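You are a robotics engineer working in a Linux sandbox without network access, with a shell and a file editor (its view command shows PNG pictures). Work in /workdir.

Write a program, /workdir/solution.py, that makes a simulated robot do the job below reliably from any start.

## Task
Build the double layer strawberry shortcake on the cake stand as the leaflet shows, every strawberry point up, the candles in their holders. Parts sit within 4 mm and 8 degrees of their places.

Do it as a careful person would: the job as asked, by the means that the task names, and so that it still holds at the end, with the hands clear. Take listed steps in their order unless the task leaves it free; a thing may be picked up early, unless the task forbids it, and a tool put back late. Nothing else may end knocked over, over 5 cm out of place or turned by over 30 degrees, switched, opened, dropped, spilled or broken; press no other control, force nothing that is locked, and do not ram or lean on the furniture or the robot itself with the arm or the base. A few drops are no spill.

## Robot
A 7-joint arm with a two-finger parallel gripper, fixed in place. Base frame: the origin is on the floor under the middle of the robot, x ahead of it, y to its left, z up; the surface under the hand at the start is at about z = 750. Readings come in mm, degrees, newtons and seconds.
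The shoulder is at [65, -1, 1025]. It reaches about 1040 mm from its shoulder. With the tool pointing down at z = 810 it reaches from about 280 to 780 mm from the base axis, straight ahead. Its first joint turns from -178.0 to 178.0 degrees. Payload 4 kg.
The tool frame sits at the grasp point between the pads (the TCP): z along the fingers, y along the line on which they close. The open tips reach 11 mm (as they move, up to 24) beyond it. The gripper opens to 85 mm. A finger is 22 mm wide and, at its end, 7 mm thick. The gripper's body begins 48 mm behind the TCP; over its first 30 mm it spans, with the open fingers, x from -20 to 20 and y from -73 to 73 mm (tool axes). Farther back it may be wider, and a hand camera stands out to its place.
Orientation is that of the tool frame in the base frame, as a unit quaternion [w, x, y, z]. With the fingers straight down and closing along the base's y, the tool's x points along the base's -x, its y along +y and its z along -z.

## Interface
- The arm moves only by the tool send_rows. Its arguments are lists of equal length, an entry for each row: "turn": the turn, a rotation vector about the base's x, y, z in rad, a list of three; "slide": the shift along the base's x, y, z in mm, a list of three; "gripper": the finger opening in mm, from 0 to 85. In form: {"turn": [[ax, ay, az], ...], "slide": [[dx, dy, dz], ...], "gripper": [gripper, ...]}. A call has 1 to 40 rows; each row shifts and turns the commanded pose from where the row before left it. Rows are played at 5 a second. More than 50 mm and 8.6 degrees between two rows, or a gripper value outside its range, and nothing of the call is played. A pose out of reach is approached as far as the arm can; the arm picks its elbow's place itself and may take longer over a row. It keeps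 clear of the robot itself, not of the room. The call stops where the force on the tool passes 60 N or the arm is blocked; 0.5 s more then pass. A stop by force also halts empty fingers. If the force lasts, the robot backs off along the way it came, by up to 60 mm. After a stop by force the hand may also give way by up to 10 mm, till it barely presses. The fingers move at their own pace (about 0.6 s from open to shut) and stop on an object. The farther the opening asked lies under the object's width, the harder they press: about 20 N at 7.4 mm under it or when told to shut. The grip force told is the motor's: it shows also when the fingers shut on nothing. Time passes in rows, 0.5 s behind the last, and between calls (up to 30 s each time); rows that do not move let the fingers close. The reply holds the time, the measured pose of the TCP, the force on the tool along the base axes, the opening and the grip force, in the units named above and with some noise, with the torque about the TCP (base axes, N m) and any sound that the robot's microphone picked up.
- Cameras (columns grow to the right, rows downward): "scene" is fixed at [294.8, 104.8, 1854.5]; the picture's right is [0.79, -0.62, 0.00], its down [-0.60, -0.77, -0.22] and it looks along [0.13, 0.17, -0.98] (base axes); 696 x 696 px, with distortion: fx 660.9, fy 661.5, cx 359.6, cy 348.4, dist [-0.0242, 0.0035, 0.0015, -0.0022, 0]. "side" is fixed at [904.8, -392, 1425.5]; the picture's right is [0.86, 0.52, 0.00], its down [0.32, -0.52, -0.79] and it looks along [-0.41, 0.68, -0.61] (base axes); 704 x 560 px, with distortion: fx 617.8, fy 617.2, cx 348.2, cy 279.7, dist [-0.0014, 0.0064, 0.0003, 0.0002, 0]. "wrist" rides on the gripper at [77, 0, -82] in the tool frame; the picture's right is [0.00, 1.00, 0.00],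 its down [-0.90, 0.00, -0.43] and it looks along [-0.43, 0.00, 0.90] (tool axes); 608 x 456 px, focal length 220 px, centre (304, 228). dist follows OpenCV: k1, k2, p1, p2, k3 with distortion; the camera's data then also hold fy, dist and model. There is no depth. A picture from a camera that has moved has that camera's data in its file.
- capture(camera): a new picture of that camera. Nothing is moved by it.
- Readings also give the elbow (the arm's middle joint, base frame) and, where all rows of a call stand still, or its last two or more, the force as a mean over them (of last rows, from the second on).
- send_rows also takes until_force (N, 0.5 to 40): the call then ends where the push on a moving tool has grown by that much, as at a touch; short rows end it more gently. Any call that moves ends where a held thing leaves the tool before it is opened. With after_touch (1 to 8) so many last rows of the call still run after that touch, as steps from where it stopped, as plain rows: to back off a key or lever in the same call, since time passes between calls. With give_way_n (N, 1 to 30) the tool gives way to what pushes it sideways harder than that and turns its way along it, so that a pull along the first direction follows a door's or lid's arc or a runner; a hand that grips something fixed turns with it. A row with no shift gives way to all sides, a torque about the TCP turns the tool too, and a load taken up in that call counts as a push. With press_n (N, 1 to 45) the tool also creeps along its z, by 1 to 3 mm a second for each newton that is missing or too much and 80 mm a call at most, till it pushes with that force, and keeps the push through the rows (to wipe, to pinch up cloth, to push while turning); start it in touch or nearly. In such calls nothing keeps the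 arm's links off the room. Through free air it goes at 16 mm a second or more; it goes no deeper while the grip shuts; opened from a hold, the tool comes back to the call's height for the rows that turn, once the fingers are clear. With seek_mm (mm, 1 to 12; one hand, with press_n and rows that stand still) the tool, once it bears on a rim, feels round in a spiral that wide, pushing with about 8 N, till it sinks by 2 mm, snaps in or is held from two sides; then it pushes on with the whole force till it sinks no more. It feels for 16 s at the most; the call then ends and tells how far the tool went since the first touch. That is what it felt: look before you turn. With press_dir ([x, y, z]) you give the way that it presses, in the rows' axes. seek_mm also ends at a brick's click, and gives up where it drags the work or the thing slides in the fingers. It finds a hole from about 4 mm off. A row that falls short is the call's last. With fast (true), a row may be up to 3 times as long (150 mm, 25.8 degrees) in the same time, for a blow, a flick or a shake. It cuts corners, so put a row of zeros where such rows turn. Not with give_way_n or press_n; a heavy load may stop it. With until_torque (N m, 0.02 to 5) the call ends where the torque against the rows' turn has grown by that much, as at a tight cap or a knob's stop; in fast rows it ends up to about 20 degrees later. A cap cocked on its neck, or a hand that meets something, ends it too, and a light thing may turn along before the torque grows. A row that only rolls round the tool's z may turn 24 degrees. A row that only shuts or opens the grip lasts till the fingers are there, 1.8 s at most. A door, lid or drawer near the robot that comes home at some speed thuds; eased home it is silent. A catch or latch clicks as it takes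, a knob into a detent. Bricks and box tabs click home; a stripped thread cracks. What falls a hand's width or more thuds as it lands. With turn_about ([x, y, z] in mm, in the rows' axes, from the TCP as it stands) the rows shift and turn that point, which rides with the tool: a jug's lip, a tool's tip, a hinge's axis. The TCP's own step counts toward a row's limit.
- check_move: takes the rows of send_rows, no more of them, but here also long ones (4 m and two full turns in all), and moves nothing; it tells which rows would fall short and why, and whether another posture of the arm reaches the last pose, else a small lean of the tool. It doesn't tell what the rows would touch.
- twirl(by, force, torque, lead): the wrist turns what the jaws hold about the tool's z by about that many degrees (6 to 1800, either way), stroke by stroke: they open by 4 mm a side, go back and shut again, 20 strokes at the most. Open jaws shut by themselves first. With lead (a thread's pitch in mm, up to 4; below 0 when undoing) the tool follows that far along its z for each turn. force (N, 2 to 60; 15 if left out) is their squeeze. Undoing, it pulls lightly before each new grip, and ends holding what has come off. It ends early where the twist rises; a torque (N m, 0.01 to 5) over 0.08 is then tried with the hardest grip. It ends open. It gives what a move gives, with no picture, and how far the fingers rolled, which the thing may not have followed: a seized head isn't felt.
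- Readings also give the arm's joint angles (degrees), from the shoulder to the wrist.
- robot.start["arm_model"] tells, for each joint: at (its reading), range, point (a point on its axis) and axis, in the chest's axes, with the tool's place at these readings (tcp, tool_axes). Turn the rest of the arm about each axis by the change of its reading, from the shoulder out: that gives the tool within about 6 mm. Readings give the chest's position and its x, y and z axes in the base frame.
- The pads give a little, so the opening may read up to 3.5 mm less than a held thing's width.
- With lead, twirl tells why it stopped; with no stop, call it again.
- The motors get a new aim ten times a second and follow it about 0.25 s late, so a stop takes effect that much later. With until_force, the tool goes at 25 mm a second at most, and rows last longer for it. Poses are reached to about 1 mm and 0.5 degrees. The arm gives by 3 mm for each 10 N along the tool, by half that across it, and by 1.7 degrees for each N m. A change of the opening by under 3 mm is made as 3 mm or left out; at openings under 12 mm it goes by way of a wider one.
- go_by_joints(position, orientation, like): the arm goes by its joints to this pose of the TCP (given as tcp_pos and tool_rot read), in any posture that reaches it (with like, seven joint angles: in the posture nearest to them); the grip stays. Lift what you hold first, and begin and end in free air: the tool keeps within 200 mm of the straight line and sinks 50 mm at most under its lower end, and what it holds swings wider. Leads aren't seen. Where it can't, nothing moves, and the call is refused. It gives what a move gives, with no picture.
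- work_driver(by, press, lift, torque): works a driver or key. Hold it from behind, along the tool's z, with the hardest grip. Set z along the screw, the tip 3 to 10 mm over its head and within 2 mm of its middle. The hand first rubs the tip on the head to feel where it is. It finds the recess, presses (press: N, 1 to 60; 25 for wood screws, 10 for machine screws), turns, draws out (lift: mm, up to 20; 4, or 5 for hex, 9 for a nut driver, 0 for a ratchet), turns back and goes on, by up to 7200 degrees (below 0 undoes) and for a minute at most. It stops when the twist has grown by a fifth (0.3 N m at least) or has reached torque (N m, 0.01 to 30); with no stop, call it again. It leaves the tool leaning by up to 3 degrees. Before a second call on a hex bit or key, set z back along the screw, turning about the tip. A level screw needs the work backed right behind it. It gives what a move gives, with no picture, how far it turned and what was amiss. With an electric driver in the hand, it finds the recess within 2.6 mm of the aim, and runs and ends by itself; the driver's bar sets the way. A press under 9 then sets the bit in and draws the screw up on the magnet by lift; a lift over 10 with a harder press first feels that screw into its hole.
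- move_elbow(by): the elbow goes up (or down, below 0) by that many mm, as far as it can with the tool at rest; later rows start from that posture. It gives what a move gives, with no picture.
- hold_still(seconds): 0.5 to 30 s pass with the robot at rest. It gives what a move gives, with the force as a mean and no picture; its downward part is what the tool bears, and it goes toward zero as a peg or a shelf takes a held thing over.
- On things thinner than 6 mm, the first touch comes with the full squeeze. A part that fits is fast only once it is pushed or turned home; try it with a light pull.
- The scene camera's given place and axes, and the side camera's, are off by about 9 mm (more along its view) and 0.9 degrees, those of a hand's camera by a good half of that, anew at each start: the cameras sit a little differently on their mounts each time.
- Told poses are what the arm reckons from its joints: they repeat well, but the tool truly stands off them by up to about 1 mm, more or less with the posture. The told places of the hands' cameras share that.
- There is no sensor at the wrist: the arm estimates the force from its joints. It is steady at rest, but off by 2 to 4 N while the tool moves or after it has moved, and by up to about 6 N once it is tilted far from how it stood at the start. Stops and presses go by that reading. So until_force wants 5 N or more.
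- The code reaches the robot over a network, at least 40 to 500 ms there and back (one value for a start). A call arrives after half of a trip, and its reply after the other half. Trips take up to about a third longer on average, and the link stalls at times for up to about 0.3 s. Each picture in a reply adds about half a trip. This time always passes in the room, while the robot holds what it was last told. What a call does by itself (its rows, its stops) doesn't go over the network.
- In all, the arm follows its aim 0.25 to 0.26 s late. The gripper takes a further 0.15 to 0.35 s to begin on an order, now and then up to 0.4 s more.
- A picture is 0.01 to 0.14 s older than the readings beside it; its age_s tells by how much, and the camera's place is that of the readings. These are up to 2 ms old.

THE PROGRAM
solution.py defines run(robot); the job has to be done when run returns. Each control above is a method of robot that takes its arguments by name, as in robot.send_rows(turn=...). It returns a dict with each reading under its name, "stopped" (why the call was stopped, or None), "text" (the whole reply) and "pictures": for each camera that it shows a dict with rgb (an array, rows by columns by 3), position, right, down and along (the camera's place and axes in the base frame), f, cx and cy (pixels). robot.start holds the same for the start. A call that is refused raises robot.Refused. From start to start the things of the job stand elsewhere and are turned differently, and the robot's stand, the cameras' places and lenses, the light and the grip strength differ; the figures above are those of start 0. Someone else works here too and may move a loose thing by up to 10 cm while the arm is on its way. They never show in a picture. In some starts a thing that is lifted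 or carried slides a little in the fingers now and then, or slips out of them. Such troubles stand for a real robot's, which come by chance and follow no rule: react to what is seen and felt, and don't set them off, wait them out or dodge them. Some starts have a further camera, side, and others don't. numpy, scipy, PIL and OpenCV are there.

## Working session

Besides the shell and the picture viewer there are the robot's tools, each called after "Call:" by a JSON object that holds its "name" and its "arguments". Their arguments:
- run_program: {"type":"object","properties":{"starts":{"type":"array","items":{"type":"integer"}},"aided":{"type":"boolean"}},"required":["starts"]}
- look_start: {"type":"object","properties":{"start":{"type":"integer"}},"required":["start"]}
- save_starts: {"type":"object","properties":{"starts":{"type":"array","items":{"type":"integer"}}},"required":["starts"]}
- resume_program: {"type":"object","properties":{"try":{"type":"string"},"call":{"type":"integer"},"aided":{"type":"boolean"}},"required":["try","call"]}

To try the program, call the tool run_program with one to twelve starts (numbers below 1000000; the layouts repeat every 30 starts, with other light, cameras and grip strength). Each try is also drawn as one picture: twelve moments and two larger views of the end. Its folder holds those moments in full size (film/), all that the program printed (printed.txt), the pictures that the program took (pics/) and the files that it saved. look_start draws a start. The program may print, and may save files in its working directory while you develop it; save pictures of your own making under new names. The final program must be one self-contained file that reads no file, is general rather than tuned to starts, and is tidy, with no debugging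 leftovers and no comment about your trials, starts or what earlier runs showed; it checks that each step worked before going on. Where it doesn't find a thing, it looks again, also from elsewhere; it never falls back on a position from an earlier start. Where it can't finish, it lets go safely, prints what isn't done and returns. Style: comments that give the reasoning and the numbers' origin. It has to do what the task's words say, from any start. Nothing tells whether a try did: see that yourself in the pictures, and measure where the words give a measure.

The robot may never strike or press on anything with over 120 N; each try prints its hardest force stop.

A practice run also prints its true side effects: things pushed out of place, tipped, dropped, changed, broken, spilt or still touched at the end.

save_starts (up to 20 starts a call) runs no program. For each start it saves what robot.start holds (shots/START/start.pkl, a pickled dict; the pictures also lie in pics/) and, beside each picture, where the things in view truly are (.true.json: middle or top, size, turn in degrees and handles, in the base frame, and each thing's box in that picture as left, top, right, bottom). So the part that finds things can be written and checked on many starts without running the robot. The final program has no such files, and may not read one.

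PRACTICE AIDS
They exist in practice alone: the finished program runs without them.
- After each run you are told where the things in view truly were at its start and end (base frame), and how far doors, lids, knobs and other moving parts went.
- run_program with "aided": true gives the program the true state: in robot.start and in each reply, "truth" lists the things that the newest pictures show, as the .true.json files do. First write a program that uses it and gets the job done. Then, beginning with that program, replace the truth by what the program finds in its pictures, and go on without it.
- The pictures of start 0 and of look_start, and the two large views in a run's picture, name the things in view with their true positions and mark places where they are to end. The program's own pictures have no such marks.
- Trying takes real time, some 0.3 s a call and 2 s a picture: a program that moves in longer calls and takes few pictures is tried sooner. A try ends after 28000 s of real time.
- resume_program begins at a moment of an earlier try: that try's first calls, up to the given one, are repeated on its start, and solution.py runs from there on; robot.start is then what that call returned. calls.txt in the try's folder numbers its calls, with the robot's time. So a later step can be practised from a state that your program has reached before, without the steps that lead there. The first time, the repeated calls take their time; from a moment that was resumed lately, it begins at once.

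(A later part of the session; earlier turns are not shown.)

```bash
cd /workdir && cat mk.sh && wc src/p*.py && cat src/p4_hand.py src/p5_bench.py
```

```text
#!/bin/bash
# ./mk.sh [dev [experiment]]
cd /workdir; cat src/p[0-9]_*.py > solution.py
if [ -n "$1" ]; then cat dev/wrap.py >> solution.py; fi
if [ -n "$2" ]; then cat dev/$2.py >> solution.py; fi
python -c "import ast;exec(open('solution.py').read())"
   93   283  2570 src/p1_geometry.py
   98   780  5115 src/p2_kit.py
  283  1939 15191 src/p3_vision.py
  196  1172  8914 src/p4_hand.py
  304  2077 17520 src/p5_bench.py
  538  3470 28785 src/p6_job.py
 1512  9721 78095 total
# ---------------------------------------------------------------------------------------------
# The arm
# ---------------------------------------------------------------------------------------------

SHOULDER = np.array([60., 0., 1025.])
CAMERA = np.array([77., 0., -82.])   # the hand camera, in the tool frame
TIP = 23.5                           # nearly shut fingers reach so far beyond the TCP


class Trouble(Exception):
    """A step did not work."""


class Dropped(Trouble):
    """What was held has left the fingers."""


def pointing(azimuth, lean=0.):
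    """Tool axes with the fingers down and the camera toward `azimuth`; `lean` swings the tips that way."""
    return spin(flat(azimuth - 90), lean) @ np.column_stack([flat(azimuth), flat(azimuth - 90), -UP])


def facing(azimuth, point, period=180.):
    """Of the azimuths that are a period apart, the one that points most nearly away from the robot."""
    return azimuth_of(point) + wrap(azimuth - azimuth_of(point), period)


def camera_at(point, azimuth, lean):
    """The tool pose that puts the hand camera at this point."""
    rot = pointing(azimuth, lean)
    return Pose(point - rot @ CAMERA, rot)


def backed(pose, by):
    """The tool pose, drawn back along its fingers."""
    return shifted(pose, -by * pose.rot[:, 2])


def twist_of(pose):
    """How far the last joint is turned from facing outward. It ends at half a turn."""
    return wrap(azimuth_of(pose.rot[:, 1]) + 90 - azimuth_of(pose.pos))


def reachable(pose):
    """The tool pose, drawn toward the robot as far as need be. By the arm's model the wrist is
    310 mm behind the TCP, and gets 735 mm from the shoulder."""
    arm = backed(pose, 310).pos - SHOULDER
    beyond = np.hypot(*arm[:2]) - np.sqrt(max(733 ** 2 - arm[2] ** 2, 0))
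    return shifted(pose, flat(azimuth_of(arm), -max(beyond, 0)))


def in_reach(pose):
    return abs(twist_of(pose)) < 150 and apart(reachable(pose).pos, pose.pos) == 0


def hand_points(opening):
    """Points on the outside of the hand, in the tool frame: the pads, their links, the body with the wrist
    behind it, and the camera. The sizes are the task's, and from pictures of the hand by the side camera."""
    half = opening / 2
    pads = [(x, side * y, z) for x in (-11, -4, 4, 11) for y in (half, half + 7) for z in (TIP, 12, 0, -12) for side in (1, -1)]
    # A finger's outer link runs up to a knuckle that stays over 60 mm out, however far the fingers shut.
    links = [(half + 18, -16), (half + 15, -48), (half, -48), *np.linspace((half + 31, -29), (63 + half / 4, -60 - half / 2), 5)]
    knuckles = [(x, side * y, z) for x in (-19, -6, 6, 19) for y, z in links for side in (1, -1)]
    body = [flat(a, 46) - depth * UP for a in range(0, 360, 20) for depth in range(78, 260, 20)]
    camera = [CAMERA + (x, y, z) for x in (-20, 0, 20) for y in (-30, -15, 0, 15, 30) for z in (-25, 10)]
    return np.vstack([pads, knuckles, body, camera])


def ease(row, first, last):
    """The share of a move that is done at this row, if it starts and ends gently at the other two."""
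    return (1 - np.cos(np.pi * np.clip((row - first) / (last - first), 0, 1))) / 2


def line(start, end, speed=170.):
    """A pose for each row of a straight move; at most 34 mm and 7.6 degrees a row, under the robot's limits."""
    turn = np.degrees(Rotation.from_matrix(end.rot @ start.rot.T).magnitude())
    rows = int(5 * max(np.linalg.norm(end.pos - start.pos) / speed, turn / 38) * np.pi / 2) + 1
    return [between(start, end, ease(row + 1, 0, rows)) for row in range(rows)]


class Hand:
    def __init__(self, robot):
        self.robot = robot
        self.readings = robot.start
        self.opening = 85.             # the order that goes with every row
        self.load = np.zeros((0, 3))   # while a thing is held: points on its outside, in the tool frame,
        self.confirm = None            # and a function that tells whether it still is

    @property
    def pose(self):
        w, x, y, z = self.readings['tool_rot']
        return Pose(np.array(self.readings['tcp_pos'], float), Rotation.from_quat([x, y, z, w]).as_matrix())

    @property
    def width(self):
        return self.readings['width']

    @property
    def squeeze(self):
        return self.readings['grip_force']

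    def holds(self):
        """Empty fingers read up to 0.2 N, or the motor's full force once they are shut."""
        return self.squeeze > .25 and self.width > 3

    def wait(self, seconds):
        self.readings = self.robot.hold_still(seconds=seconds)

    def mean_squeeze(self, count):
        """The grip force scatters by 0.3 N, so it is read several times, half a second apart."""
        forces = [self.squeeze]
        while len(forces) < count:
            self.wait(.5)
            forces.append(self.squeeze)
        return np.mean(forces)

    def grip(self, opening, rows=2):
        self.opening = float(opening)
        still = [[0., 0., 0.]] * rows
        self.readings = self.robot.send_rows(turn=still, slide=still, gripper=[self.opening] * rows)

    def carry(self, load=(), confirm=None):
        self.load, self.confirm = np.reshape(load, (-1, 3)), confirm or self.holds

    def forget(self):
        self.load, self.confirm = np.zeros((0, 3)), None

    def release(self, opening):
        self.forget()
        self.grip(opening, 3)

    def follow(self, poses, **options):
        """Plays the poses as rows. Returns False where a touch that was asked for ended them."""
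        # The last row is repeated, as the arm follows a quarter of a second late.
        poses = [reachable(pose) for pose in poses + poses[-1:] * 2]
        end = poses[-1]
        while poses:
            steps = list(zip([self.pose] + poses, poses[:40]))
            self.readings = self.robot.send_rows(
                turn=[Rotation.from_matrix(b.rot @ a.rot.T).as_rotvec().tolist() for a, b in steps],
                slide=[(b.pos - a.pos).tolist() for a, b in steps], gripper=[self.opening] * len(steps), **options)
            done, stopped = len(steps), self.readings['stopped']
            if stopped and 'left the tool' in stopped:
                # A soft thing that settles in the grip sets this stop off too: then go on from the nearest row.
                self.wait(.5)
                done = 1 + np.argmin([np.linalg.norm(b.pos - self.pose.pos) + 100 * np.linalg.norm(b.rot - self.pose.rot)
                                      for _, b in steps])
            elif stopped and 'until_force' in options:
                return False
            elif stopped:
                raise Trouble(f'the arm was stopped ({stopped})')
            if self.confirm and (stopped or not self.holds()) and not self.confirm():
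                self.forget()
                raise Dropped('what was held slipped out of the fingers')
            poses = poses[done:]
            if poses and (stopped or np.linalg.norm(poses[0].pos - self.pose.pos) > 48):
                poses[:1] = line(self.pose, poses[0])   # the arm first catches up with its rows
        if np.linalg.norm(self.pose.pos - end.pos) > 10:
            raise Trouble('a place is out of reach')
        return True

    def move(self, pose, speed=170., **options):
        return self.follow(line(self.pose, pose, speed), **options)

    def rise(self, by, speed=100.):
        self.move(shifted(self.pose, by * UP), speed)

    def settle(self, pose):
        """A move ends up to 1 mm off, but the reading is good to 0.1 mm, so the rest can be made up."""
        for _ in range(3):
            if np.linalg.norm(self.pose.pos - pose.pos) < .3:
                break
            self.move(pose, 30.)

    def way_to(self, pose):
        """The rows of a straight move. A long turn goes by way of facing outward, as the last joint must.
        Before or after a deep lean the turn is made with the fingers down, or the wrist would flip over."""
        start = self.pose
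        twists = np.linspace(twist_of(start), twist_of(pose), 3)
        if abs(tilt_of(pose) - tilt_of(start)) < 50:
            twists = twists[1:2] if np.ptp(twists) > 140 else []
        middle = (start.pos + pose.pos) / 2
        stops = [start] + [Pose(middle, pointing(azimuth_of(middle) + twist)) for twist in twists] + [pose]
        return [row for a, b in zip(stops, stops[1:]) for row in line(a, b)]

    def flipped(self):
        """A wrist that has flipped over leaves the last joint too little travel."""
        return abs(self.readings['joint angles'][4]) > 90

    def swing(self, pose):
        """Goes by the joints, into the elbow-up posture from which the whole board is in reach."""
        x, y, z, w = Rotation.from_matrix(pose.rot).as_quat()
        self.readings = self.robot.go_by_joints(position=pose.pos.tolist(), orientation=[w, x, y, z],
                                                like=[float(azimuth_of(pose.pos)), 20, 0, 90, 0, 70, 0])


# ---------------------------------------------------------------------------------------------
# Where things are, and how the hand gets about between them
# ---------------------------------------------------------------------------------------------

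TABLE = 750.     # as the task gives it, roughly; only the first looks rest on it
LEAFLET = 165.   # its foot stands so far behind the middle of the stand, and it leans back by 30 degrees


class Bench:
    def __init__(self, robot):
        self.robot = robot
        self.hand = Hand(robot)
        self.mount = np.zeros(6)
        self.board = TABLE + 10
        self.stand = None        # its pose, as last seen
        self.bottom = BottomLayer()
        self.top = TopLayer()
        self.heading = 0.        # the direction of the row in which the kit is laid out
        self.behind = np.zeros(3)   # across that row, toward the leaflet
        self.headway = 110.      # whatever is not known yet stays under this height above the board
        self.loose = {'berry': [], 'candle': []}     # feet of those that stand ready to be taken
        self.fixed = {'berry': [], 'candle': []}     # feet of those that stand in view on the cake
        self.dismissed = []      # spots that held nothing when looked at closely
        self.give = .25          # mm by which the fingers stay behind their order, for each N that they press

    # ----- getting about -----

    def floors(self):
        """What things can rest on, as upright cylinders: the middle of the top, and the radius."""
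        floors = [(at(self.stand.pos, self.board + DISH_HEIGHT), STAND_RADIUS)]
        for layer in (self.bottom, self.top):
            floors += [(layer.tin, TIN_RADIUS), (layer.pos, LAYER_RADIUS)]
        return floors

    def posts(self):
        """All that the hand could run into, in the same form."""
        posts = self.floors() + [(at(self.stand.pos, self.board + RIM_HEIGHT), STAND_RADIUS), (self.bottom.pos + 25 * UP, 38.)]
        posts += [(placed(self.bottom, peak + height * UP), radius) for peak in PEAKS for height, radius in ((12, 15.5), (PEAK_HEIGHT, 13))]
        posts += [(placed(self.top, ring + 5.6 * UP), 20.6) for ring in RINGS]
        posts += [(placed(self.top, holder + HOLDER_HEIGHT * UP), 7.7) for holder in HOLDERS]
        posts += [(foot + 30 * UP, BERRY_WIDTH / 2) for foot in self.loose['berry'] + self.fixed['berry']]
        posts += [(foot + 77 * UP, 5.) for foot in self.loose['candle'] + self.fixed['candle']]
        if self.behind.any():   # the leaflet, as a flight of steps that are nearly straight
            posts += [(self.stand.pos + (LEAFLET + .57 * height + 3000) * self.behind + (height + 30) * UP, 3000.)
                      for height in range(0, 270, 30)]
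        return posts

    def headroom(self, poses, points, margin, blankets=()):
        """For each tool pose, how far the points are above all that lies under them or within `margin` beside them."""
        tops, radii = map(np.array, zip(*self.posts(), *blankets))
        rooms = []
        for pose in poses:
            world = placed(pose, points)
            under = np.linalg.norm(world[:, None, :2] - tops[:, :2], axis=2) < radii + margin
            rooms.append(np.min(world[:, 2] - np.where(under, tops[:, 2], self.board).max(axis=1)))
        return np.array(rooms)

    def withdraw(self):
        """Takes the empty hand up over everything, the leaflet included, and into its usual posture."""
        hand = self.hand
        with contextlib.suppress(Trouble):
            hand.move(Pose(at(hand.pose.pos, max(hand.pose.pos[2], self.board + 330)), hand.pose.rot))
        if hand.flipped() and hand.pose.pos[2] > self.board + 250:
            hand.swing(reachable(Pose(hand.pose.pos, pointing(azimuth_of(hand.pose.pos)))))

    def travel(self, pose, opening=None):
        """Goes to the pose, or to as far above it as is clear by 12 mm, with the fingers at this opening.
        The way stays low, so that a thing that slips out does not fall far."""
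        hand = self.hand
        if hand.flipped() and not hand.confirm:
            self.withdraw()
        opening = hand.opening if opening is None else opening
        way = [hand.pose] + hand.way_to(pose)
        blankets = [(self.stand.pos + self.headway * UP, 2000.), (self.bottom.pos + PEAK_HEIGHT * UP, LAYER_RADIUS),
                    (self.top.pos + HOLDER_HEIGHT * UP, LAYER_RADIUS)]
        points = np.vstack([hand_points(opening), hand_points(hand.opening), hand.load])
        for _ in range(2):   # once more, as a row that is raised may have to come nearer, over something else
            spots = np.array([row.pos for row in way])
            clear = spots[:, 2] - self.headroom(way, points, 15., blankets) + 12
            # It climbs at 45 degrees and is up 25 mm early, since the arm cuts corners.
            gone = np.append(0, np.cumsum(np.linalg.norm(np.diff(spots[:, :2], axis=0), axis=1)))
            heights = np.max(clear - np.maximum(abs(gone[:, None] - gone) - 25, 0), axis=1)
            way = [reachable(Pose(at(row.pos, max(row.pos[2], height)), row.rot)) for row, height in zip(way, heights)]
        if way[0].pos[2] > hand.pose.pos[2] + 3:
            way[:1] = line(hand.pose, way[0], 120.)
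        hand.opening = opening
        hand.follow(way)

    # ----- looking -----

    def look(self):
        return View(self.robot.capture(camera='wrist')['pictures']['wrist'], self.mount)

    def look_down(self, point, height=205., lean=10.):
        """From 205 mm up a layer fills the part of the picture that the open fingers leave free."""
        self.travel(camera_at(point + height * UP, azimuth_of(point), lean), None if self.hand.confirm else 85.)
        return self.look()

    def lookouts(self):
        """Views from high above that together cover the board and all sides of the cake."""
        for along, behind in ((0, -110), (-250, -70), (250, -70), (-170, 100), (170, 100), (0, -220)):
            yield self.look_down(self.stand.pos + flat(self.heading, along) + behind * self.behind, 350., 14.)

    def stand_guesses(self):
        """Rough places of the stand: by the fixed cameras, and where the arm hides it, by the hand's."""
        for picture in self.robot.start['pictures'].values():
            yield from find_rims(View(picture), self.board, np.zeros(3), 900)
        for turn in (0, 45, -45, 90, -90):
            azimuth = azimuth_of(self.robot.start['tcp_pos']) + turn
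            self.hand.swing(camera_at(flat(azimuth, 560) + (TABLE + 450) * UP, azimuth, 15))
            yield from find_rims(self.look(), self.board, np.zeros(3), 900)

    def overview(self):
        """Finds the stand and the two layers, roughly, from high above. Returns the picture."""
        for guess in self.stand_guesses():
            # From a little nearer than the stand, the berries in front of it are clear of the fingers.
            azimuth = azimuth_of(guess)
            self.hand.swing(camera_at(at(guess - flat(azimuth, 70), TABLE + 440), azimuth, 15))
            self.hand.wait(.5)
            view = self.look()
            for stand in find_rims(view, self.board, guess):
                discs = find_discs(view, (0, 0, 1), self.board + TIN_HEIGHT + LAYER_THICKNESS, LAYER_RADIUS, guess, 450)
                layers = [centre for _, centre in discs if apart(centre, stand) > 200][:2]
                if len(layers) == 2:
                    # Only the top layer has yellow holders near its middle.
                    around = np.array([[7 * UP + flat(a, r) for a in range(0, 360, 5)] for r in range(15, 45, 3)])
                    layers.sort(key=lambda centre: sample(pinkness(view), view.project(centre + around)).min())
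                    self.stand = standing(stand)
                    self.top.note(standing(layers[0]))
                    self.bottom.note(standing(layers[1]))
                    return view
        raise Trouble('the stand and the two layers were not found')

    def feel_height(self):
        """Pictures tell heights only to 2 mm, too little for a pinch that ends 2 mm above the sponge.
        So the shut fingers touch the empty dish. Returns a picture of the stand."""
        hand = self.hand
        for _ in range(3):
            dish = Pose(self.stand.pos + (DISH_HEIGHT + TIP) * UP, pointing(azimuth_of(self.stand.pos)))
            self.travel(shifted(dish, 120 * UP), 0.)
            hand.move(shifted(dish, 25 * UP))
            touched = not hand.move(shifted(dish, -30 * UP), 8., until_force=6)
            board = hand.pose.pos[2] - TIP - DISH_HEIGHT
            hand.rise(110)
            # Had the stand been moved meanwhile, the touch may have been on its rim.
            view = self.look_down(self.stand.pos, 330.)
            for stand in find_rims(view, self.board, self.stand.pos):
                self.stand = standing(stand)
                if touched and apart(stand, dish.pos) < 70:
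                    self.board, self.stand = board, standing(at(stand, board))
                    return view
        raise Trouble('the dish of the stand was not felt')

    def calibrate_camera(self, views):
        """The told camera pose is off by several mm, more than a ring or a holder forgives. The
        berries beside each layer serve as targets; pictures of them are added to the given ones."""
        overview = views[0]
        spots = [overview.on_level(patch.mean(axis=0), self.board + 13) for patch in blobs(red_mask(overview), 50)]
        # Those printed on the leaflet seem to lie far behind the stand.
        spots = [spot for spot in spots
                 if apart(spot, self.stand.pos) < 500 and apart(spot, np.zeros(2)) < apart(self.stand.pos, np.zeros(2)) + 100]
        if not spots:
            raise Trouble('no berries were found')
        for layer, poses in ((self.bottom, ((0, 28), (-80, -12), (80, 20))), (self.top, ((80, -12), (0, 0), (-80, 20)))) * 2:
            group = np.mean(sorted(spots, key=lambda spot: apart(spot, layer.pos))[:7], axis=0)
            for twist, lean in poses:
                azimuth = azimuth_of(group) + twist
                self.travel(camera_at(group - 235 * pointing(azimuth, lean - 14)[:, 2], azimuth, lean), 85.)
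                views.append(self.look())
            found = layer is self.top and calibrate(views, self.stand)
            if found:
                self.mount, self.loose['berry'] = found
                for view in views:
                    view.camera = varied(view.told, self.mount)
                return
        raise Trouble('the hand camera could not be calibrated')

    def find_stand(self):
        for height in (270., 270., 360.):
            view = self.look_down(at(self.stand.pos, self.board), height)
            for stand in find_rims(view, self.board, self.stand.pos, hidden=.45):   # a layer may lie across the rim
                moved = apart(stand, self.stand.pos)
                self.stand, share = fit([view], STAND, standing(stand), (0, 1), (10, 4, 2))
                if share > .4 and moved < 30:
                    return
        raise Trouble('the stand was not found')

    def find_layer(self, layer, *levels):
        """Notes the pose of a layer that lies level at one of these heights, and returns the picture.
        Where it is not just where it was, looks round for it."""
        # The best of thousands of wrong poses leads by 3 to 7, a bare layer by 10 to 25. In between, it looks again.
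        for height, span, sure in ((205., 21, 9), (205., 39, 9), (300., 39, 9), (205., 39, 8), (205., 21, 6.7)):
            # At the edge of its reach the arm has to lean outward.
            view = self.look_down(at(layer.pos, levels[0]), height, 18. if apart(layer.pos, np.zeros(2)) > 720 else 10.)
            pose, lead = max((fit_layer(view, layer, z, span) for z in levels), key=lambda fitted: fitted[1])
            if lead > 6.7:
                layer.note(pose)
                if lead > sure:
                    return view
            else:
                for _, centre in find_discs(view, (0, 0, 1), levels[0], LAYER_RADIUS, layer.pos, 130)[:1]:
                    layer.note(Pose(centre, layer.rot))
        raise Trouble('a sponge layer was not found lying level')

    def approach(self, layer, pose, opening=None):
        """Brings the tool to a pose just over a layer, and returns a picture from there. If that does
        not show the layer where it was, it is looked up anew, and the hand follows it."""
        self.travel(pose, opening)
        view, before = self.look(), layer.pos
        if apart(fit_layer(view, layer, before[2])[0].pos, before) < 4:
            return view
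        self.find_layer(layer, before[2])
        by = layer.pos - before
        if apart(before, self.stand.pos) < 25:   # it went with the stand, and so did all else on it
            self.stand = shifted(self.stand, by)
            self.fixed = {name: [foot + by for foot in feet] for name, feet in self.fixed.items()}
            if layer is self.top:
                self.bottom.note(shifted(self.bottom, by))
        self.travel(shifted(pose, by), opening)
        return self.look()

    def survey(self):
        views = [self.overview(), self.feel_height()]
        self.calibrate_camera(views)
        on_tin = self.board + TIN_HEIGHT + LAYER_THICKNESS
        self.find_layer(self.top, on_tin)
        self.find_stand()
        self.find_layer(self.bottom, on_tin)
        self.heading = azimuth_of(self.top.pos - self.bottom.pos)
        self.behind = flat(facing(self.heading + 90, self.stand.pos))
        self.find_candles(views)
        if len(self.loose['candle']) < len(HOLDERS):
            self.find_candles(self.lookouts())
        if len(self.loose['candle']) >= len(HOLDERS):
            self.headway = 30.   # now only a berry can turn up where none was
        # The berries beside the bottom layer go first: that frees the way to its tin.
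        self.loose['berry'].sort(key=lambda spot: -apart(spot, self.top.pos))

    # ----- things that are not where they should be -----

    def unknown(self, view, kind):
        """The patches of this kind's colour that no known thing accounts for."""
        known = covered(view, kind.shape, map(standing, self.loose[kind.name] + self.fixed[kind.name]))
        return blobs(kind.mask(view) & ~ndimage.binary_dilation(known, iterations=3), 25)

    def on_bench(self, spot):
        return apart(spot, self.stand.pos) < 550 and (spot - self.stand.pos) @ self.behind < LEAFLET

    def find_candles(self, views):
        """Notes the candles that stand in their sockets."""
        foot = self.board + CANDLE_FOOT
        for view in views:
            for patch in self.unknown(view, CANDLES):
                # The middle of what shows of such a candle is 41 mm above its foot.
                candle, share = fit([view], CANDLE_TOP, standing(at(view.on_level(patch.mean(axis=0), foot + 41), foot)), (0, 1), (4, 2))
                if share > .7 and self.on_bench(candle.pos) and all(apart(candle.pos, other) > 20 for other in self.loose['candle']):
                    self.loose['candle'].append(candle.pos)
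            if len(self.loose['candle']) >= len(HOLDERS):
                return

    def sightings(self, view, kind):
        """Where the unknown things of this kind lie that the picture shows."""
        spots = []
        for patch in self.unknown(view, kind):
            pixel = patch.mean(axis=0)
            hits = [view.on_level(pixel, top[2] + kind.radius) for top, _ in self.floors()]
            hits = [hit for hit, (top, radius) in zip(hits, self.floors()) if apart(hit, top) < radius]
            spot = max(hits + [view.on_level(pixel, self.board + kind.radius)], key=lambda hit: hit[2])
            x, y, depth = (spot - view.camera.pos) @ view.camera.rot
            area = len(patch) * (depth / view.focal[0]) ** 2 * depth / np.linalg.norm([x, y, depth])
            if area > kind.area and self.on_bench(spot) and sum(apart(spot, other) < 25 for other in self.dismissed) < 2:
                spots.append(spot)
        return spots

    def inspect(self, kind, spot):
        """The pose of a thing that may lie any way, from views on three sides of it, or None."""
        for turn in (0, 60):
            azimuth = azimuth_of(spot) + turn
            views, patches = [], []
            for ahead, aside in ((-25, 110), (65, 0), (-25, -110)):
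                self.travel(camera_at(spot + flat(azimuth, ahead) + flat(azimuth + 90, aside) + 160 * UP, azimuth, 5), 60.)
                view = self.look()
                misses = [(apart(view.on_level(patch.mean(axis=0), spot[2]), spot), patch) for patch in self.unknown(view, kind)]
                near = [patch for miss, patch in misses if miss < 60]
                if near:
                    views.append(view)
                    patches.append(max(near, key=len))
            if len(views) > 1:
                pose, share = kind.fit(views, patches)
                if share > .5:
                    return pose
        self.dismissed.append(spot)
        return None

    def find_stray(self, kind):
        """Looks for a thing that fell or was moved: from here first, then from all round. Returns its pose, or None."""
        for view in itertools.chain([self.look()], self.lookouts()):
            for spot in self.sightings(view, kind):
                pose = self.inspect(kind, spot)
                if pose is not None:
                    return pose
        return None
```

```bash
cd /workdir && cat src/p6_job.py
```

```text
# ---------------------------------------------------------------------------------------------
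# The job
# ---------------------------------------------------------------------------------------------

BERRY_GRIP = 31.     # the TCP above a berry's base: the tips end under its widest part, and just above a ring
CANDLE_GRIP = 56.    # the TCP above a candle's foot
HANG = 46.           # so steeply the top layer hangs when its weight is right under the pinched holder


def rolled(layer, holder, radius, angle):
    """A layer that is tipped up by this holder, about a line `radius` behind the middle of its underside."""
    azimuth = yaw_of(layer) + azimuth_of(holder)
    return turned(layer, spin(flat(azimuth - 90), angle), layer.pos - flat(azimuth, radius) - LAYER_THICKNESS * UP)


def misfit(layer, goal):
    """How far the worst of the berries' places is off because the layer is. It counts toward their 4 mm."""
    return max(apart(placed(layer, place), placed(goal, place)) for place in layer.places)


def plan_nudges(layer, goal):
    """One or two pushes, as (knob, shift of the layer's middle), that bring the layer to the goal.
    A flat thing that is pushed slowly moves along the force, and turns by lever times shift over
    the square of its friction radius."""
    radius = layer.friction_radius
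    wanted = np.append((goal.pos - layer.pos)[:2], radius * np.radians(wrap(yaw_of(goal) - yaw_of(layer))))
    plans = []
    for chosen in itertools.chain(itertools.combinations(layer.knobs, 1), itertools.combinations(layer.knobs, 2)):
        effect = np.hstack([[[1, 0], [0, 1], np.cross(UP, layer.rot @ knob)[:2] / radius] for knob in chosen])
        pushes = np.linalg.lstsq(effect, wanted, rcond=None)[0]
        # What is left over, plus the errors that the pushes bring in: 0.5 mm each and a tenth of their length.
        error = np.linalg.norm(effect @ pushes - wanted) + .5 * len(chosen) + .1 * np.linalg.norm(pushes)
        plans.append((error, [(knob, at(push, 0)) for knob, push in zip(chosen, pushes.reshape(-1, 2))]))
    return min(plans, key=lambda plan: plan[0])[1]


def righting_lean(in_hand):
    """The lean of the tool at which a held thing is upright."""
    return np.degrees(np.arctan2(in_hand.rot[0, 2], -in_hand.rot[2, 2]))


def holding(in_hand, foot, rot):
    """The tool pose with these axes that puts a held thing's foot at `foot`."""
    return Pose(foot - rot @ in_hand.pos, rot)


class Job(Bench):

    # ----- the layers -----

    def goal_of(self, layer, z):
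        """The leaflet shows the cake square to the row in which the kit is laid out. Of the turns
        that look like that, the layer gets the smallest."""
        return standing(at(self.stand.pos, z), yaw_of(layer) + wrap(self.heading - yaw_of(layer), layer.period))

    def nudge(self, layer, knob, push):
        """Pushes a peak or a holder with the inside of one open finger; a pinch would squash the layer out of true."""
        hand = self.hand
        spot, along = placed(layer, knob), push / np.linalg.norm(push)
        astride = Pose(spot + (TIP + layer.knob_height) * UP, pointing(facing(azimuth_of(push) + 90, spot)))
        self.travel(shifted(astride, 30 * UP), layer.knob_width + 12)
        hand.move(astride, 60.)
        turn = np.degrees(np.cross(spot - layer.pos, push)[2] / layer.friction_radius ** 2)
        layer.note(standing(layer.pos + push, yaw_of(layer) + turn))
        # Finger, arm and cream give by 2.4 mm together before the layer starts to slide.
        touch = shifted(astride, ((hand.width - layer.knob_width) / 2 + 2.4) * along)
        hand.follow(line(astride, touch, 15.) + line(touch, shifted(touch, placed(layer, knob) - spot), 8.))
        hand.move(shifted(hand.pose, -3 * along), 30.)
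        hand.rise(25)

    def centre(self, layer, z):
        """Nudges a layer that lies at this height, on the stand or on the cake, into its place."""
        for slack in (1.2, 1.2, 1.4, 1.6, 1.8, 2., 2.4, 2.8, 3.2, 3.6):
            view = self.find_layer(layer, z)
            layer.deform(strain_of(view, layer))   # anew each time, as the sponge slowly recovers
            layer.note(fit([view], layer.shape, layer.pose, (0, 1, 5), (3, 2))[0])
            goal = self.goal_of(layer, z)
            if misfit(layer, goal) < slack:
                # The berries are aimed halfway between their places on the layer and those over the stand.
                layer.aim(between(layer, goal, .5))
                return
            for knob, push in plan_nudges(layer, goal):
                self.nudge(layer, knob, push)
        raise Trouble('a layer could not be centred')

    def draw_bottom(self, z):
        """The layer is too wide for the fingers and too soft to be held out by its edge. So one cream
        peak is pinched and raised just over the stand's rim, and the layer is drawn along by it."""
        hand, layer, goal = self.hand, self.bottom, self.goal_of(self.bottom, z)
        lead = azimuth_of(goal.pos - layer.pos) - (yaw_of(layer) + yaw_of(goal)) / 2
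        peak = min(PEAKS, key=lambda peak: abs(wrap(azimuth_of(peak) - lead)))
        azimuth = facing(yaw_of(layer) + azimuth_of(peak), placed(layer, peak))
        grasp = Pose(peak + (TIP + 2.3) * UP, pointing(azimuth - yaw_of(layer)))   # in the layer's frame
        self.approach(layer, shifted(chain(layer, grasp), 50 * UP), 40.)
        start, end = chain(layer, grasp), chain(goal, grasp)
        layer.touched = True
        hand.move(start, 60.)
        # The peak gives slowly, so the fingers first just touch it. The second opening gives 6 to 9 N, which
        # holds it; at 3 to 6 N a strong gripper hunts, and its jerks bruise the cream (measured from 16 to 35 N).
        for opening in (25.5, 19):
            hand.grip(opening, 8)
        if hand.squeeze > 4:   # grippers differ, from 2 to 6 N for each mm
            self.give = np.clip((hand.width - hand.opening) / hand.squeeze, .17, .5)
        hand.carry()
        raised = max(start.pos[2], end.pos[2]) + 8
        with contextlib.suppress(Dropped):
            hand.move(Pose(at(start.pos, raised), start.rot), 20.)
            # Drawn faster than about 25 mm/s, the layer takes the loose tin along.
            hand.move(Pose(at(end.pos, raised), end.rot), 22.)
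            hand.move(shifted(end, UP), 20.)
        left = chain(hand.pose, inverse(grasp))
        layer.note(standing(at(left.pos, layer.pos[2]), yaw_of(left)))
        hand.release(40)
        hand.rise(45)

    def place_bottom(self):
        layer = self.bottom
        in_dish, on_tin = (self.board + height + LAYER_THICKNESS for height in (DISH_HEIGHT, TIN_HEIGHT))
        for _ in range(4):
            self.draw_bottom(in_dish)
            self.find_stand()
            # Within 25 mm of the middle it has come off the rim.
            self.find_layer(layer, in_dish if apart(layer.pos, self.stand.pos) < 25 else on_tin)
            if apart(layer.pos, self.stand.pos) < 25:
                self.centre(layer, in_dish)
                return
        raise Trouble('the bottom layer could not be drawn onto the stand')

    def pinch_holder(self, holder, firmer):
        """The holders are all that the top layer can be taken by. A pinch of about 6 N carries its 4.7 N
        and does not yet dent it; under that, a holder measures 12.6 mm. Returns the tool's pose in the layer's frame."""
        hand, layer = self.hand, self.top
        # The fingers close along the radius. When the layer hangs, the inner pad then bears a part of its
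        # weight; were it all left to friction, the holder would creep out.
        azimuth = facing(yaw_of(layer) + azimuth_of(holder) + 90, placed(layer, holder)) - yaw_of(layer)
        for lean in range(8, 25):   # as little as keeps the far layer in reach; the tips' lower corners just clear it
            rot = pointing(azimuth, lean)
            grasp = Pose(holder + (1.6 + 11 * np.sin(np.radians(lean))) * UP - TIP * rot[:, 2], rot)
            if in_reach(shifted(chain(layer, grasp), 25 * UP)):
                break
        view = self.approach(layer, shifted(chain(layer, grasp), 25 * UP), 26.)
        layer.note(fit_near(view, layer))
        layer.touched = True
        hand.move(chain(layer, grasp), 50.)
        hand.settle(chain(layer, grasp))
        for less in (0, .35, .7, 1.05):
            hand.grip(12.6 - 5.8 * self.give - firmer - less, 1)
            hand.wait(.5)   # the first squeeze is twice as hard, till the sponge has given way
            if hand.squeeze > 5.4:
                hand.carry()
                return grasp
            hand.release(26)
            hand.wait(1.5)
        raise Trouble('the top layer could not be gripped')

    def carry_top(self, z, firmer):
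        """One holder cannot hold the layer level. So it is rolled up over the edge of its tin till it
        hangs, carried that way, and rolled down again from the two farthest peaks, all in one move."""
        hand, layer = self.hand, self.top
        holder = max(HOLDERS, key=lambda holder: apart(placed(layer, holder), np.zeros(2)))
        grasp = self.pinch_holder(holder, firmer)
        goal = self.goal_of(layer, z)
        outward = flat(yaw_of(layer) + azimuth_of(holder))
        edge = TIN_RADIUS + (layer.pos - layer.tin) @ outward if layer.pos[2] > layer.tin[2] + 20 else LAYER_RADIUS
        way = []
        for phase in np.linspace(0, 24, int(max(apart(layer.pos, goal.pos) / 7.5, 39)))[1:]:   # keeps rows under 45 mm
            # The parts overlap, but it rises only when it nearly hangs. It passes 30 mm over its place.
            across, angle = ease(phase, 7, 15), HANG * (ease(phase, 0, 6) - ease(phase, 16, 24))
            height = layer.pos[2] + 1 + (z + 30 - layer.pos[2]) * ease(phase, 4, 10) - 26 * ease(phase, 13, 17) - 4.5 * ease(phase, 16, 24)
            level = between(layer, goal, across)
            way.append(chain(rolled(Pose(at(level.pos, height), level.rot), holder, edge + (83 - edge) * across, angle), grasp))
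        with contextlib.suppress(Dropped):
            hand.follow(way)
        left = chain(hand.pose, inverse(grasp))
        layer.note(standing(at(left.pos, z if apart(left.pos, goal.pos) < 150 else layer.pos[2]), yaw_of(left)))
        hand.release(26)
        hand.wait(1.5)
        hand.move(backed(hand.pose, 30), 60.)

    def place_top(self):
        layer = self.top
        on_cake = self.bottom.pos[2] + PEAK_HEIGHT + LAYER_THICKNESS
        for attempt in range(4):
            self.carry_top(on_cake, .2 * attempt)
            if layer.pos[2] == on_cake:
                self.fixed['berry'] = []   # the lower ones are out of view now
                self.centre(layer, on_cake)
                return
            # It slipped out early, and lies on its tin again or on the board.
            self.find_layer(layer, layer.tin[2] + LAYER_THICKNESS, self.board + LAYER_THICKNESS)
        raise Trouble('the top layer could not be carried onto the cake')

    # ----- taking up berries and candles -----

    def clearest(self, poses, opening, approach):
        """The first of the tool poses at which the hand is clear of everything, there and `approach` mm
        back along the fingers; else the nearest to that. None if even that is far from clear."""
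        poses = [pose for pose in poses if in_reach(pose) and in_reach(backed(pose, approach))]
        rooms = []
        for pose in poses:
            rooms.append(self.headroom([pose, backed(pose, approach)], hand_points(opening), 1.5).min())
            if rooms[-1] > .5:
                return pose
        return poses[np.argmax(rooms)] if rooms and max(rooms) > -3 else None

    def shows_held(self, view, in_hand):
        """A berry is gripped too lightly for the force to tell whether it is still there. But 0.7 to 0.9
        of its outline are red while it is, and under 0.1 once it stands 45 mm lower."""
        return red_mask(view)[covered(view, BERRY, [chain(self.hand.pose, in_hand)])].mean() > .45

    def take_berry(self, berry, grasp):
        """Returns the berry's pose in the tool frame. The fingers stop about 0.6 mm short of their order,
        so its very width gives about 1 N, ten times its weight. Told 1 mm less at once, they now and
        then jerk and dent it; so the order falls in small steps, each from a wider opening."""
        hand = self.hand
        width = np.ptp(placed(berry, BERRY[0].cloud) @ grasp.rot[:, 1])
        # One that does not stand on the board has little room round it. It may also lean, and is then wider than it seems.
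        awkward = berry.pos[2] > self.board + 2
        if not hand.move(grasp, 90., **{'until_force': 6} if awkward else {}):
            hand.move(backed(grasp, 60))
            raise Dropped('a finger met something beside the berry')
        hand.settle(grasp)
        wider = (-1., -.4) if awkward else ()
        for less in (*wider, .1, .3, .5, .8, 1.1, 1.5, 1.9, 2.3, 2.8):
            hand.grip(width - less, 1)
            if hand.mean_squeeze(2) > .55:
                in_hand = chain(inverse(hand.pose), berry)
                hand.carry(placed(in_hand, BERRY[0].cloud), lambda: self.shows_held(self.look(), in_hand))
                return in_hand
            hand.grip(width + 6, 1)
        hand.move(backed(grasp, 60))
        raise Dropped('there was no berry between the fingers')

    def take_candle(self, candle, grasp):
        """Returns the candle's pose in the tool frame. Wax takes the full grip."""
        hand = self.hand
        hand.move(grasp, 70.)
        hand.settle(grasp)
        hand.grip(0, 5)
        if not hand.holds():
            hand.release(26)
            hand.move(backed(grasp, 60))
            raise Dropped('there was no candle between the fingers')
        in_hand = chain(inverse(hand.pose), candle)
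        hand.carry(placed(in_hand, CANDLE[0].cloud))
        return in_hand

    def put_on_tin(self, shape, in_hand):
        """Sets the held thing down on the free tin: upright if it is a berry and leaning the hand can
        right it, else lying so that it can be taken the right way round. The tin's height leaves
        room for a hand that leans by 80 degrees, and a berry rights itself from 20."""
        hand, tin = self.hand, self.bottom.tin
        lean = righting_lean(in_hand)
        if shape is BERRY and -45 < lean < 150:   # a hand that leans backward is only in reach if it is turned aside
            rot = pointing(azimuth_of(tin) + 110 * (lean < 0), np.clip(lean, -25, 80))
        else:
            rot = pointing(azimuth_of(tin) + 90)
        pose = Pose(tin + 150 * UP - rot @ hand.load.mean(axis=0), rot)
        pose = shifted(pose, (1 - self.headroom([pose], np.vstack([hand_points(hand.width), hand.load]), 0.)[0]) * UP)
        self.travel(shifted(pose, 25 * UP))
        hand.move(pose, 30.)
        hand.release(hand.width + 12)
        hand.move(backed(pose, 45), 60.)
        self.look_down(tin)

    # ----- the berries -----

    def berry_grasp(self, berry, azimuth, leans):
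        """The fingers take the berry 14 mm above its base, by the azimuth nearest to the given one that has room."""
        rots = [pointing(azimuth + turn + back, lean) for turn in sorted(range(-90, 90, 15), key=abs) for back in (0, 180) for lean in leans]
        return self.clearest([Pose(placed(berry, 14 * UP) - (BERRY_GRIP - 14) * rot[:, 2], rot) for rot in rots], 40., 25.)

    def recover_berry(self):
        """Finds a berry that fell or was moved and makes it the next to be taken, standing it up if need be."""
        for _ in range(6):
            berry = self.find_stray(BERRIES)
            if berry is None:
                return
            if tilt_of(berry) < 12:
                foot = placed(berry, 13 * UP) - 13 * UP
                if self.berry_grasp(standing(foot), azimuth_of(foot), (0,)) is not None:
                    self.loose['berry'].insert(0, foot)
                    return
            # With the camera on the side of the point, leaning the hand outward turns the point up.
            grasp = self.berry_grasp(berry, azimuth_of(berry.rot[:, 2]), (-20, 0, 25) if tilt_of(berry) > 60 else (0, 25, -20))
            if grasp is None:
                raise Trouble('a fallen berry lies where the fingers have no room')
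            try:
                self.travel(backed(grasp, 50), 40.)
                self.hand.move(backed(grasp, 30))
                in_hand = self.take_berry(berry, grasp)
                self.hand.move(backed(grasp, 25), 60.)
                self.put_on_tin(BERRY, in_hand)
            except Trouble:
                if self.hand.confirm:   # only empty fingers can try again
                    raise
                self.look_down(berry.pos, 150.)

    def pick_berry(self, twist):
        """Takes the next standing berry. Returns its pose in the tool frame."""
        loose = self.loose['berry']
        if not loose:
            self.recover_berry()
        if not loose:
            raise Trouble('no loose berry was found')
        berry = standing(loose.pop(0))
        grasp = self.berry_grasp(berry, azimuth_of(berry.pos) + twist, (0,))
        if grasp is None:
            raise Dropped('the berry cannot be taken from above')
        self.travel(shifted(grasp, 60 * UP), 40.)
        seen, share = fit([self.look()], BERRY, berry, (0, 1))
        if share < .55 or apart(seen.pos, berry.pos) > 4:
            raise Dropped('the berry is no longer where it was')
        in_hand = self.take_berry(seen, shifted(grasp, seen.pos - berry.pos))
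        self.hand.rise(25)
        return in_hand

    def place_berry(self, layer, place):
        """Returns where the berry then stands."""
        hand = self.hand
        goal = placed(layer, place)
        # Between peaks and next to holders, the fingers have room on the line through the cake's middle.
        rot = pointing(facing(azimuth_of(goal - layer.pos) + 90, goal))
        in_hand = self.pick_berry(twist_of(Pose(goal, rot)))
        view = self.approach(layer, holding(in_hand, goal + 40 * UP, rot))
        if not self.shows_held(view, in_hand):
            hand.forget()
            raise Dropped('the berry is not in the fingers')
        # A ring leaves about 1.2 mm of play. It is measured in one picture with the berry, so that errors cancel.
        goal, expected = placed(fit_near(view, layer, place), place), chain(hand.pose, in_hand)
        berry, _ = fit([view], BERRY, expected, (0, 1), (10, 5, 2))
        if apart(berry.pos, expected.pos) > 1.3:   # it may have slid down, and then its size in the picture tells how far
            berry = min(berry, fit([view], BERRY, berry, (0, 1, 2), (4, 2, 2))[0], key=lambda pose: pose.pos[2])
        down = shifted(hand.pose, goal - berry.pos)
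        hand.move(shifted(down, 9 * UP), 50.)
        hand.settle(shifted(down, 9 * UP))
        hand.move(shifted(down, .5 * UP), 30.)
        hand.release(37)
        hand.rise(45)
        berry, share = fit([self.look()], BERRY, standing(goal), (0, 1))
        if share < .55:
            raise Dropped('the berry does not stand in its place')
        return berry.pos

    def fill(self, layer, place):
        """A berry that stands 2 mm off is taken up and set down again; with the layer's own error
        that keeps it well within 4 mm. The slack grows with each try."""
        slack = 2.
        for _ in range(10):
            try:
                foot = self.place_berry(layer, place)
            except Dropped:
                self.recover_berry()
                continue
            if apart(foot, placed(layer, place)) < slack:
                self.fixed['berry'].append(foot)
                return
            self.loose['berry'].insert(0, foot)
            slack = min(slack + .4, 3.)
        raise Trouble('a berry could not be placed')

    def check_berries(self, layer):
        """Looks at all places at once. Returns those that hold no standing berry."""
        view = self.approach(layer, camera_at(layer.pos + 230 * UP, azimuth_of(layer.pos), 8.), 85.)
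        self.fixed['berry'], empty = [], []
        for place in layer.places:
            berry, share = fit([view], BERRY, standing(placed(layer, place)), (0, 1), (4, 2))
            if share > .55 and apart(berry.pos, placed(layer, place)) < 3:
                self.fixed['berry'].append(berry.pos)
            else:
                empty.append(place)
        return empty

    def lay_berries(self, layer, empty):
        for _ in range(4):
            for place in empty:
                self.fill(layer, place)
            empty = self.check_berries(layer)
            if not empty:
                return
            for _ in empty:
                self.recover_berry()
        raise Trouble('not all berries stayed in their places')

    # ----- the candles -----

    def pick_lying_candle(self, candle):
        """Takes it across, as deep as there is room, with the camera on the side of the wick where the
        last joint allows. Returns its pose in the tool frame."""
        azimuth = azimuth_of(candle.rot[:, 2])
        rots = [pointing(azimuth + back, lean) for back in (0, 180) for lean in (0, -20, 20)]
        grasp = self.clearest([Pose(placed(candle, station * UP) - (TIP - depth) * rot[:, 2], rot) for rot in rots
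                               for station in (52, 58, 46, 40) for depth in (8, 5, 3)], 18., 25.)
        if grasp is None:
            raise Trouble('a fallen candle lies where the fingers have no room')
        self.travel(backed(grasp, 50), 18.)
        self.hand.move(backed(grasp, 30))
        in_hand = self.take_candle(candle, grasp)
        self.hand.move(backed(grasp, 25), 60.)
        return in_hand

    def pick_candle(self, lost):
        """Takes the next candle; one that was lost goes first. Returns its pose in the tool frame."""
        loose = self.loose['candle']
        for _ in range(4 * (lost or not loose)):
            candle = self.find_stray(CANDLES)
            if candle is None:
                break
            if min(tilt_of(candle), 180 - tilt_of(candle)) < 15:   # it is back in a socket, or in a holder
                middle = placed(candle, 34 * UP)
                on_cake = apart(middle, self.top.pos) < LAYER_RADIUS
                loose.insert(0, at(middle, self.top.pos[2] + HOLDER_HEIGHT - SOCKET_DEPTH if on_cake else self.board + CANDLE_FOOT))
                break
            in_hand = self.pick_lying_candle(candle)
            if -25 < righting_lean(in_hand) < 115:
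                return in_hand
            self.put_on_tin(CANDLE, in_hand)
        if not loose:
            raise Trouble('no loose candle was found')
        candle = standing(loose.pop(0))
        # Turned as it will be over the cake, the hand errs alike at both ends of the way.
        # Other turns and leans are for a candle that stands close to the cake.
        rots = [pointing(azimuth_of(self.top.pos) + turn, lean) for lean in (0, 20, 35) for turn in sorted(range(-120, 121, 30), key=abs)]
        grasp = self.clearest([Pose(candle.pos + CANDLE_GRIP * UP, rot) for rot in rots], 22., 25.)
        if grasp is None:
            raise Trouble('a candle stands where the fingers have no room')
        self.travel(shifted(grasp, 55 * UP), 22.)
        seen, share = fit([self.look()], CANDLE_TOP, candle, (0, 1), (10, 4, 2))
        if share < .55:
            raise Dropped('the candle is no longer where it was')
        in_hand = self.take_candle(seen, shifted(grasp, seen.pos - candle.pos))
        self.hand.rise(30, 50.)
        return in_hand

    def feel_candle(self, in_hand):
        """A picture cannot tell a candle that slid down from one that swung. Touching the tin with its
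        foot gives the height, and then the picture gives the rest. Returns its pose in the tool frame."""
        hand, tin = self.hand, self.bottom.tin
        rot = pointing(azimuth_of(tin), righting_lean(in_hand))
        self.travel(holding(in_hand, tin + 15 * UP, rot))
        if hand.move(holding(in_hand, tin - 12 * UP, rot), 8., until_force=6):
            raise Trouble('the held candle did not touch the tin')
        candle = chain(hand.pose, in_hand)
        in_hand = chain(inverse(hand.pose), Pose(at(candle.pos, tin[2]), candle.rot))
        hand.rise(20)
        view = self.look()
        candle, _ = fit([view], CANDLE_END, chain(hand.pose, in_hand), (0, 1), (14, 6, 2))
        candle, _ = fit([view], CANDLE, candle, (0, 1, 3, 4), (14, 6, 2))
        return chain(inverse(hand.pose), candle)

    def insert_candle(self, in_hand, holder):
        hand = self.hand
        seat = holder + (HOLDER_HEIGHT - SOCKET_DEPTH) * UP
        for slack in (1.8, 2.3, 2.8, 3.5):   # the candle's tapered foot finds the hole from about 2 mm off
            rots = [pointing(azimuth_of(self.top.pos) + turn, righting_lean(in_hand)) for turn in (0, 25, -25, 50, -50)]
            home = self.clearest([holding(in_hand, placed(self.top, seat), rot) for rot in rots], 18., 0.)
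            if home is None:
                raise Trouble('there is no room for the hand at a holder')
            view = self.approach(self.top, shifted(home, 28 * UP))
            expected = chain(hand.pose, in_hand)
            candle, share = fit([view], CANDLE_END, expected, (0, 1), (12, 5, 2))
            # Seen against the holder, the foot seems 1 mm nearer to the camera than it is (measured).
            seen = candle.pos - flat(azimuth_of(view.camera.pos - candle.pos))
            if share > .45 and apart(seen, expected.pos) < slack:
                # Candle and holders are measured in one picture, so that the arm's and the camera's errors cancel.
                foot = placed(fit_near(view, self.top), seat)
                home = shifted(hand.pose, foot - seen)
                hand.move(shifted(home, (SOCKET_DEPTH + 3) * UP), 50.)
                hand.settle(shifted(home, (SOCKET_DEPTH + 3) * UP))
                hand.move(home, 12., until_force=7)
                if hand.pose.pos[2] < home.pos[2] + 2:
                    hand.release(18)
                    hand.move(backed(hand.pose, 55), 80.)
                    return foot
                hand.rise(20)
            in_hand = self.feel_candle(in_hand)
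        raise Trouble('a candle would not go into its holder')

    def seated(self, view, foot):
        candle, share = fit([view], CANDLE_TOP, standing(foot), (0, 1), (4, 2))
        return share > .5 and apart(candle.pos, foot) < 2.5

    def place_candle(self, holder):
        for attempt in range(6):
            try:
                foot = self.insert_candle(self.pick_candle(lost=attempt > 0), holder)
            except Dropped:
                continue
            if self.seated(self.look(), foot):
                self.fixed['candle'].append(foot)
                return
        raise Trouble('a candle could not be placed')

    def place_candles(self):
        # The farthest holder first: then the hand and its camera have the others to themselves.
        for holder in sorted(self.top.knobs, key=lambda holder: -apart(placed(self.top, holder), np.zeros(2))):
            self.place_candle(holder)

    def check_cake(self):
        """Whatever the last steps may have knocked is put right."""
        self.lay_berries(self.top, [])
        view = self.look_down(self.top.pos + 70 * self.behind, 230., 0.)
        if not all(self.seated(view, foot) for foot in self.fixed['candle']):
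            raise Trouble('a candle does not stand in its holder')

    # ----- all of it -----

    def let_go(self):
        """Sets down what is still held where it is, and takes the hand away."""
        hand = self.hand
        hand.forget()
        if hand.holds():
            hand.move(Pose(at(hand.pose.pos, self.board + TIP), hand.pose.rot), 15., until_force=5)
            hand.release(min(hand.width + 12, 85))
        self.withdraw()


def run(robot):
    job = Job(robot)
    steps = [('finding the parts', job.survey),
             ('the bottom layer', job.place_bottom),
             ('the eight lower berries', lambda: job.lay_berries(job.bottom, job.bottom.places)),
             ('the top layer', job.place_top),
             ('the six upper berries', lambda: job.lay_berries(job.top, job.top.places)),
             ('the candles', job.place_candles),
             ('the last check', job.check_cake)]
    for k, (_, step) in enumerate(steps):
        try:
            step()
        except (Trouble, robot.Refused) as trouble:
            print(f'Stopped, as {trouble}. Not done:', ', '.join(name for name, _ in steps[k:]))
            break
    else:
        print('The cake is built.')
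    try:
        job.let_go()
    except (Trouble, robot.Refused) as trouble:
        print(f'The hand could not be taken away, as {trouble}.')
```

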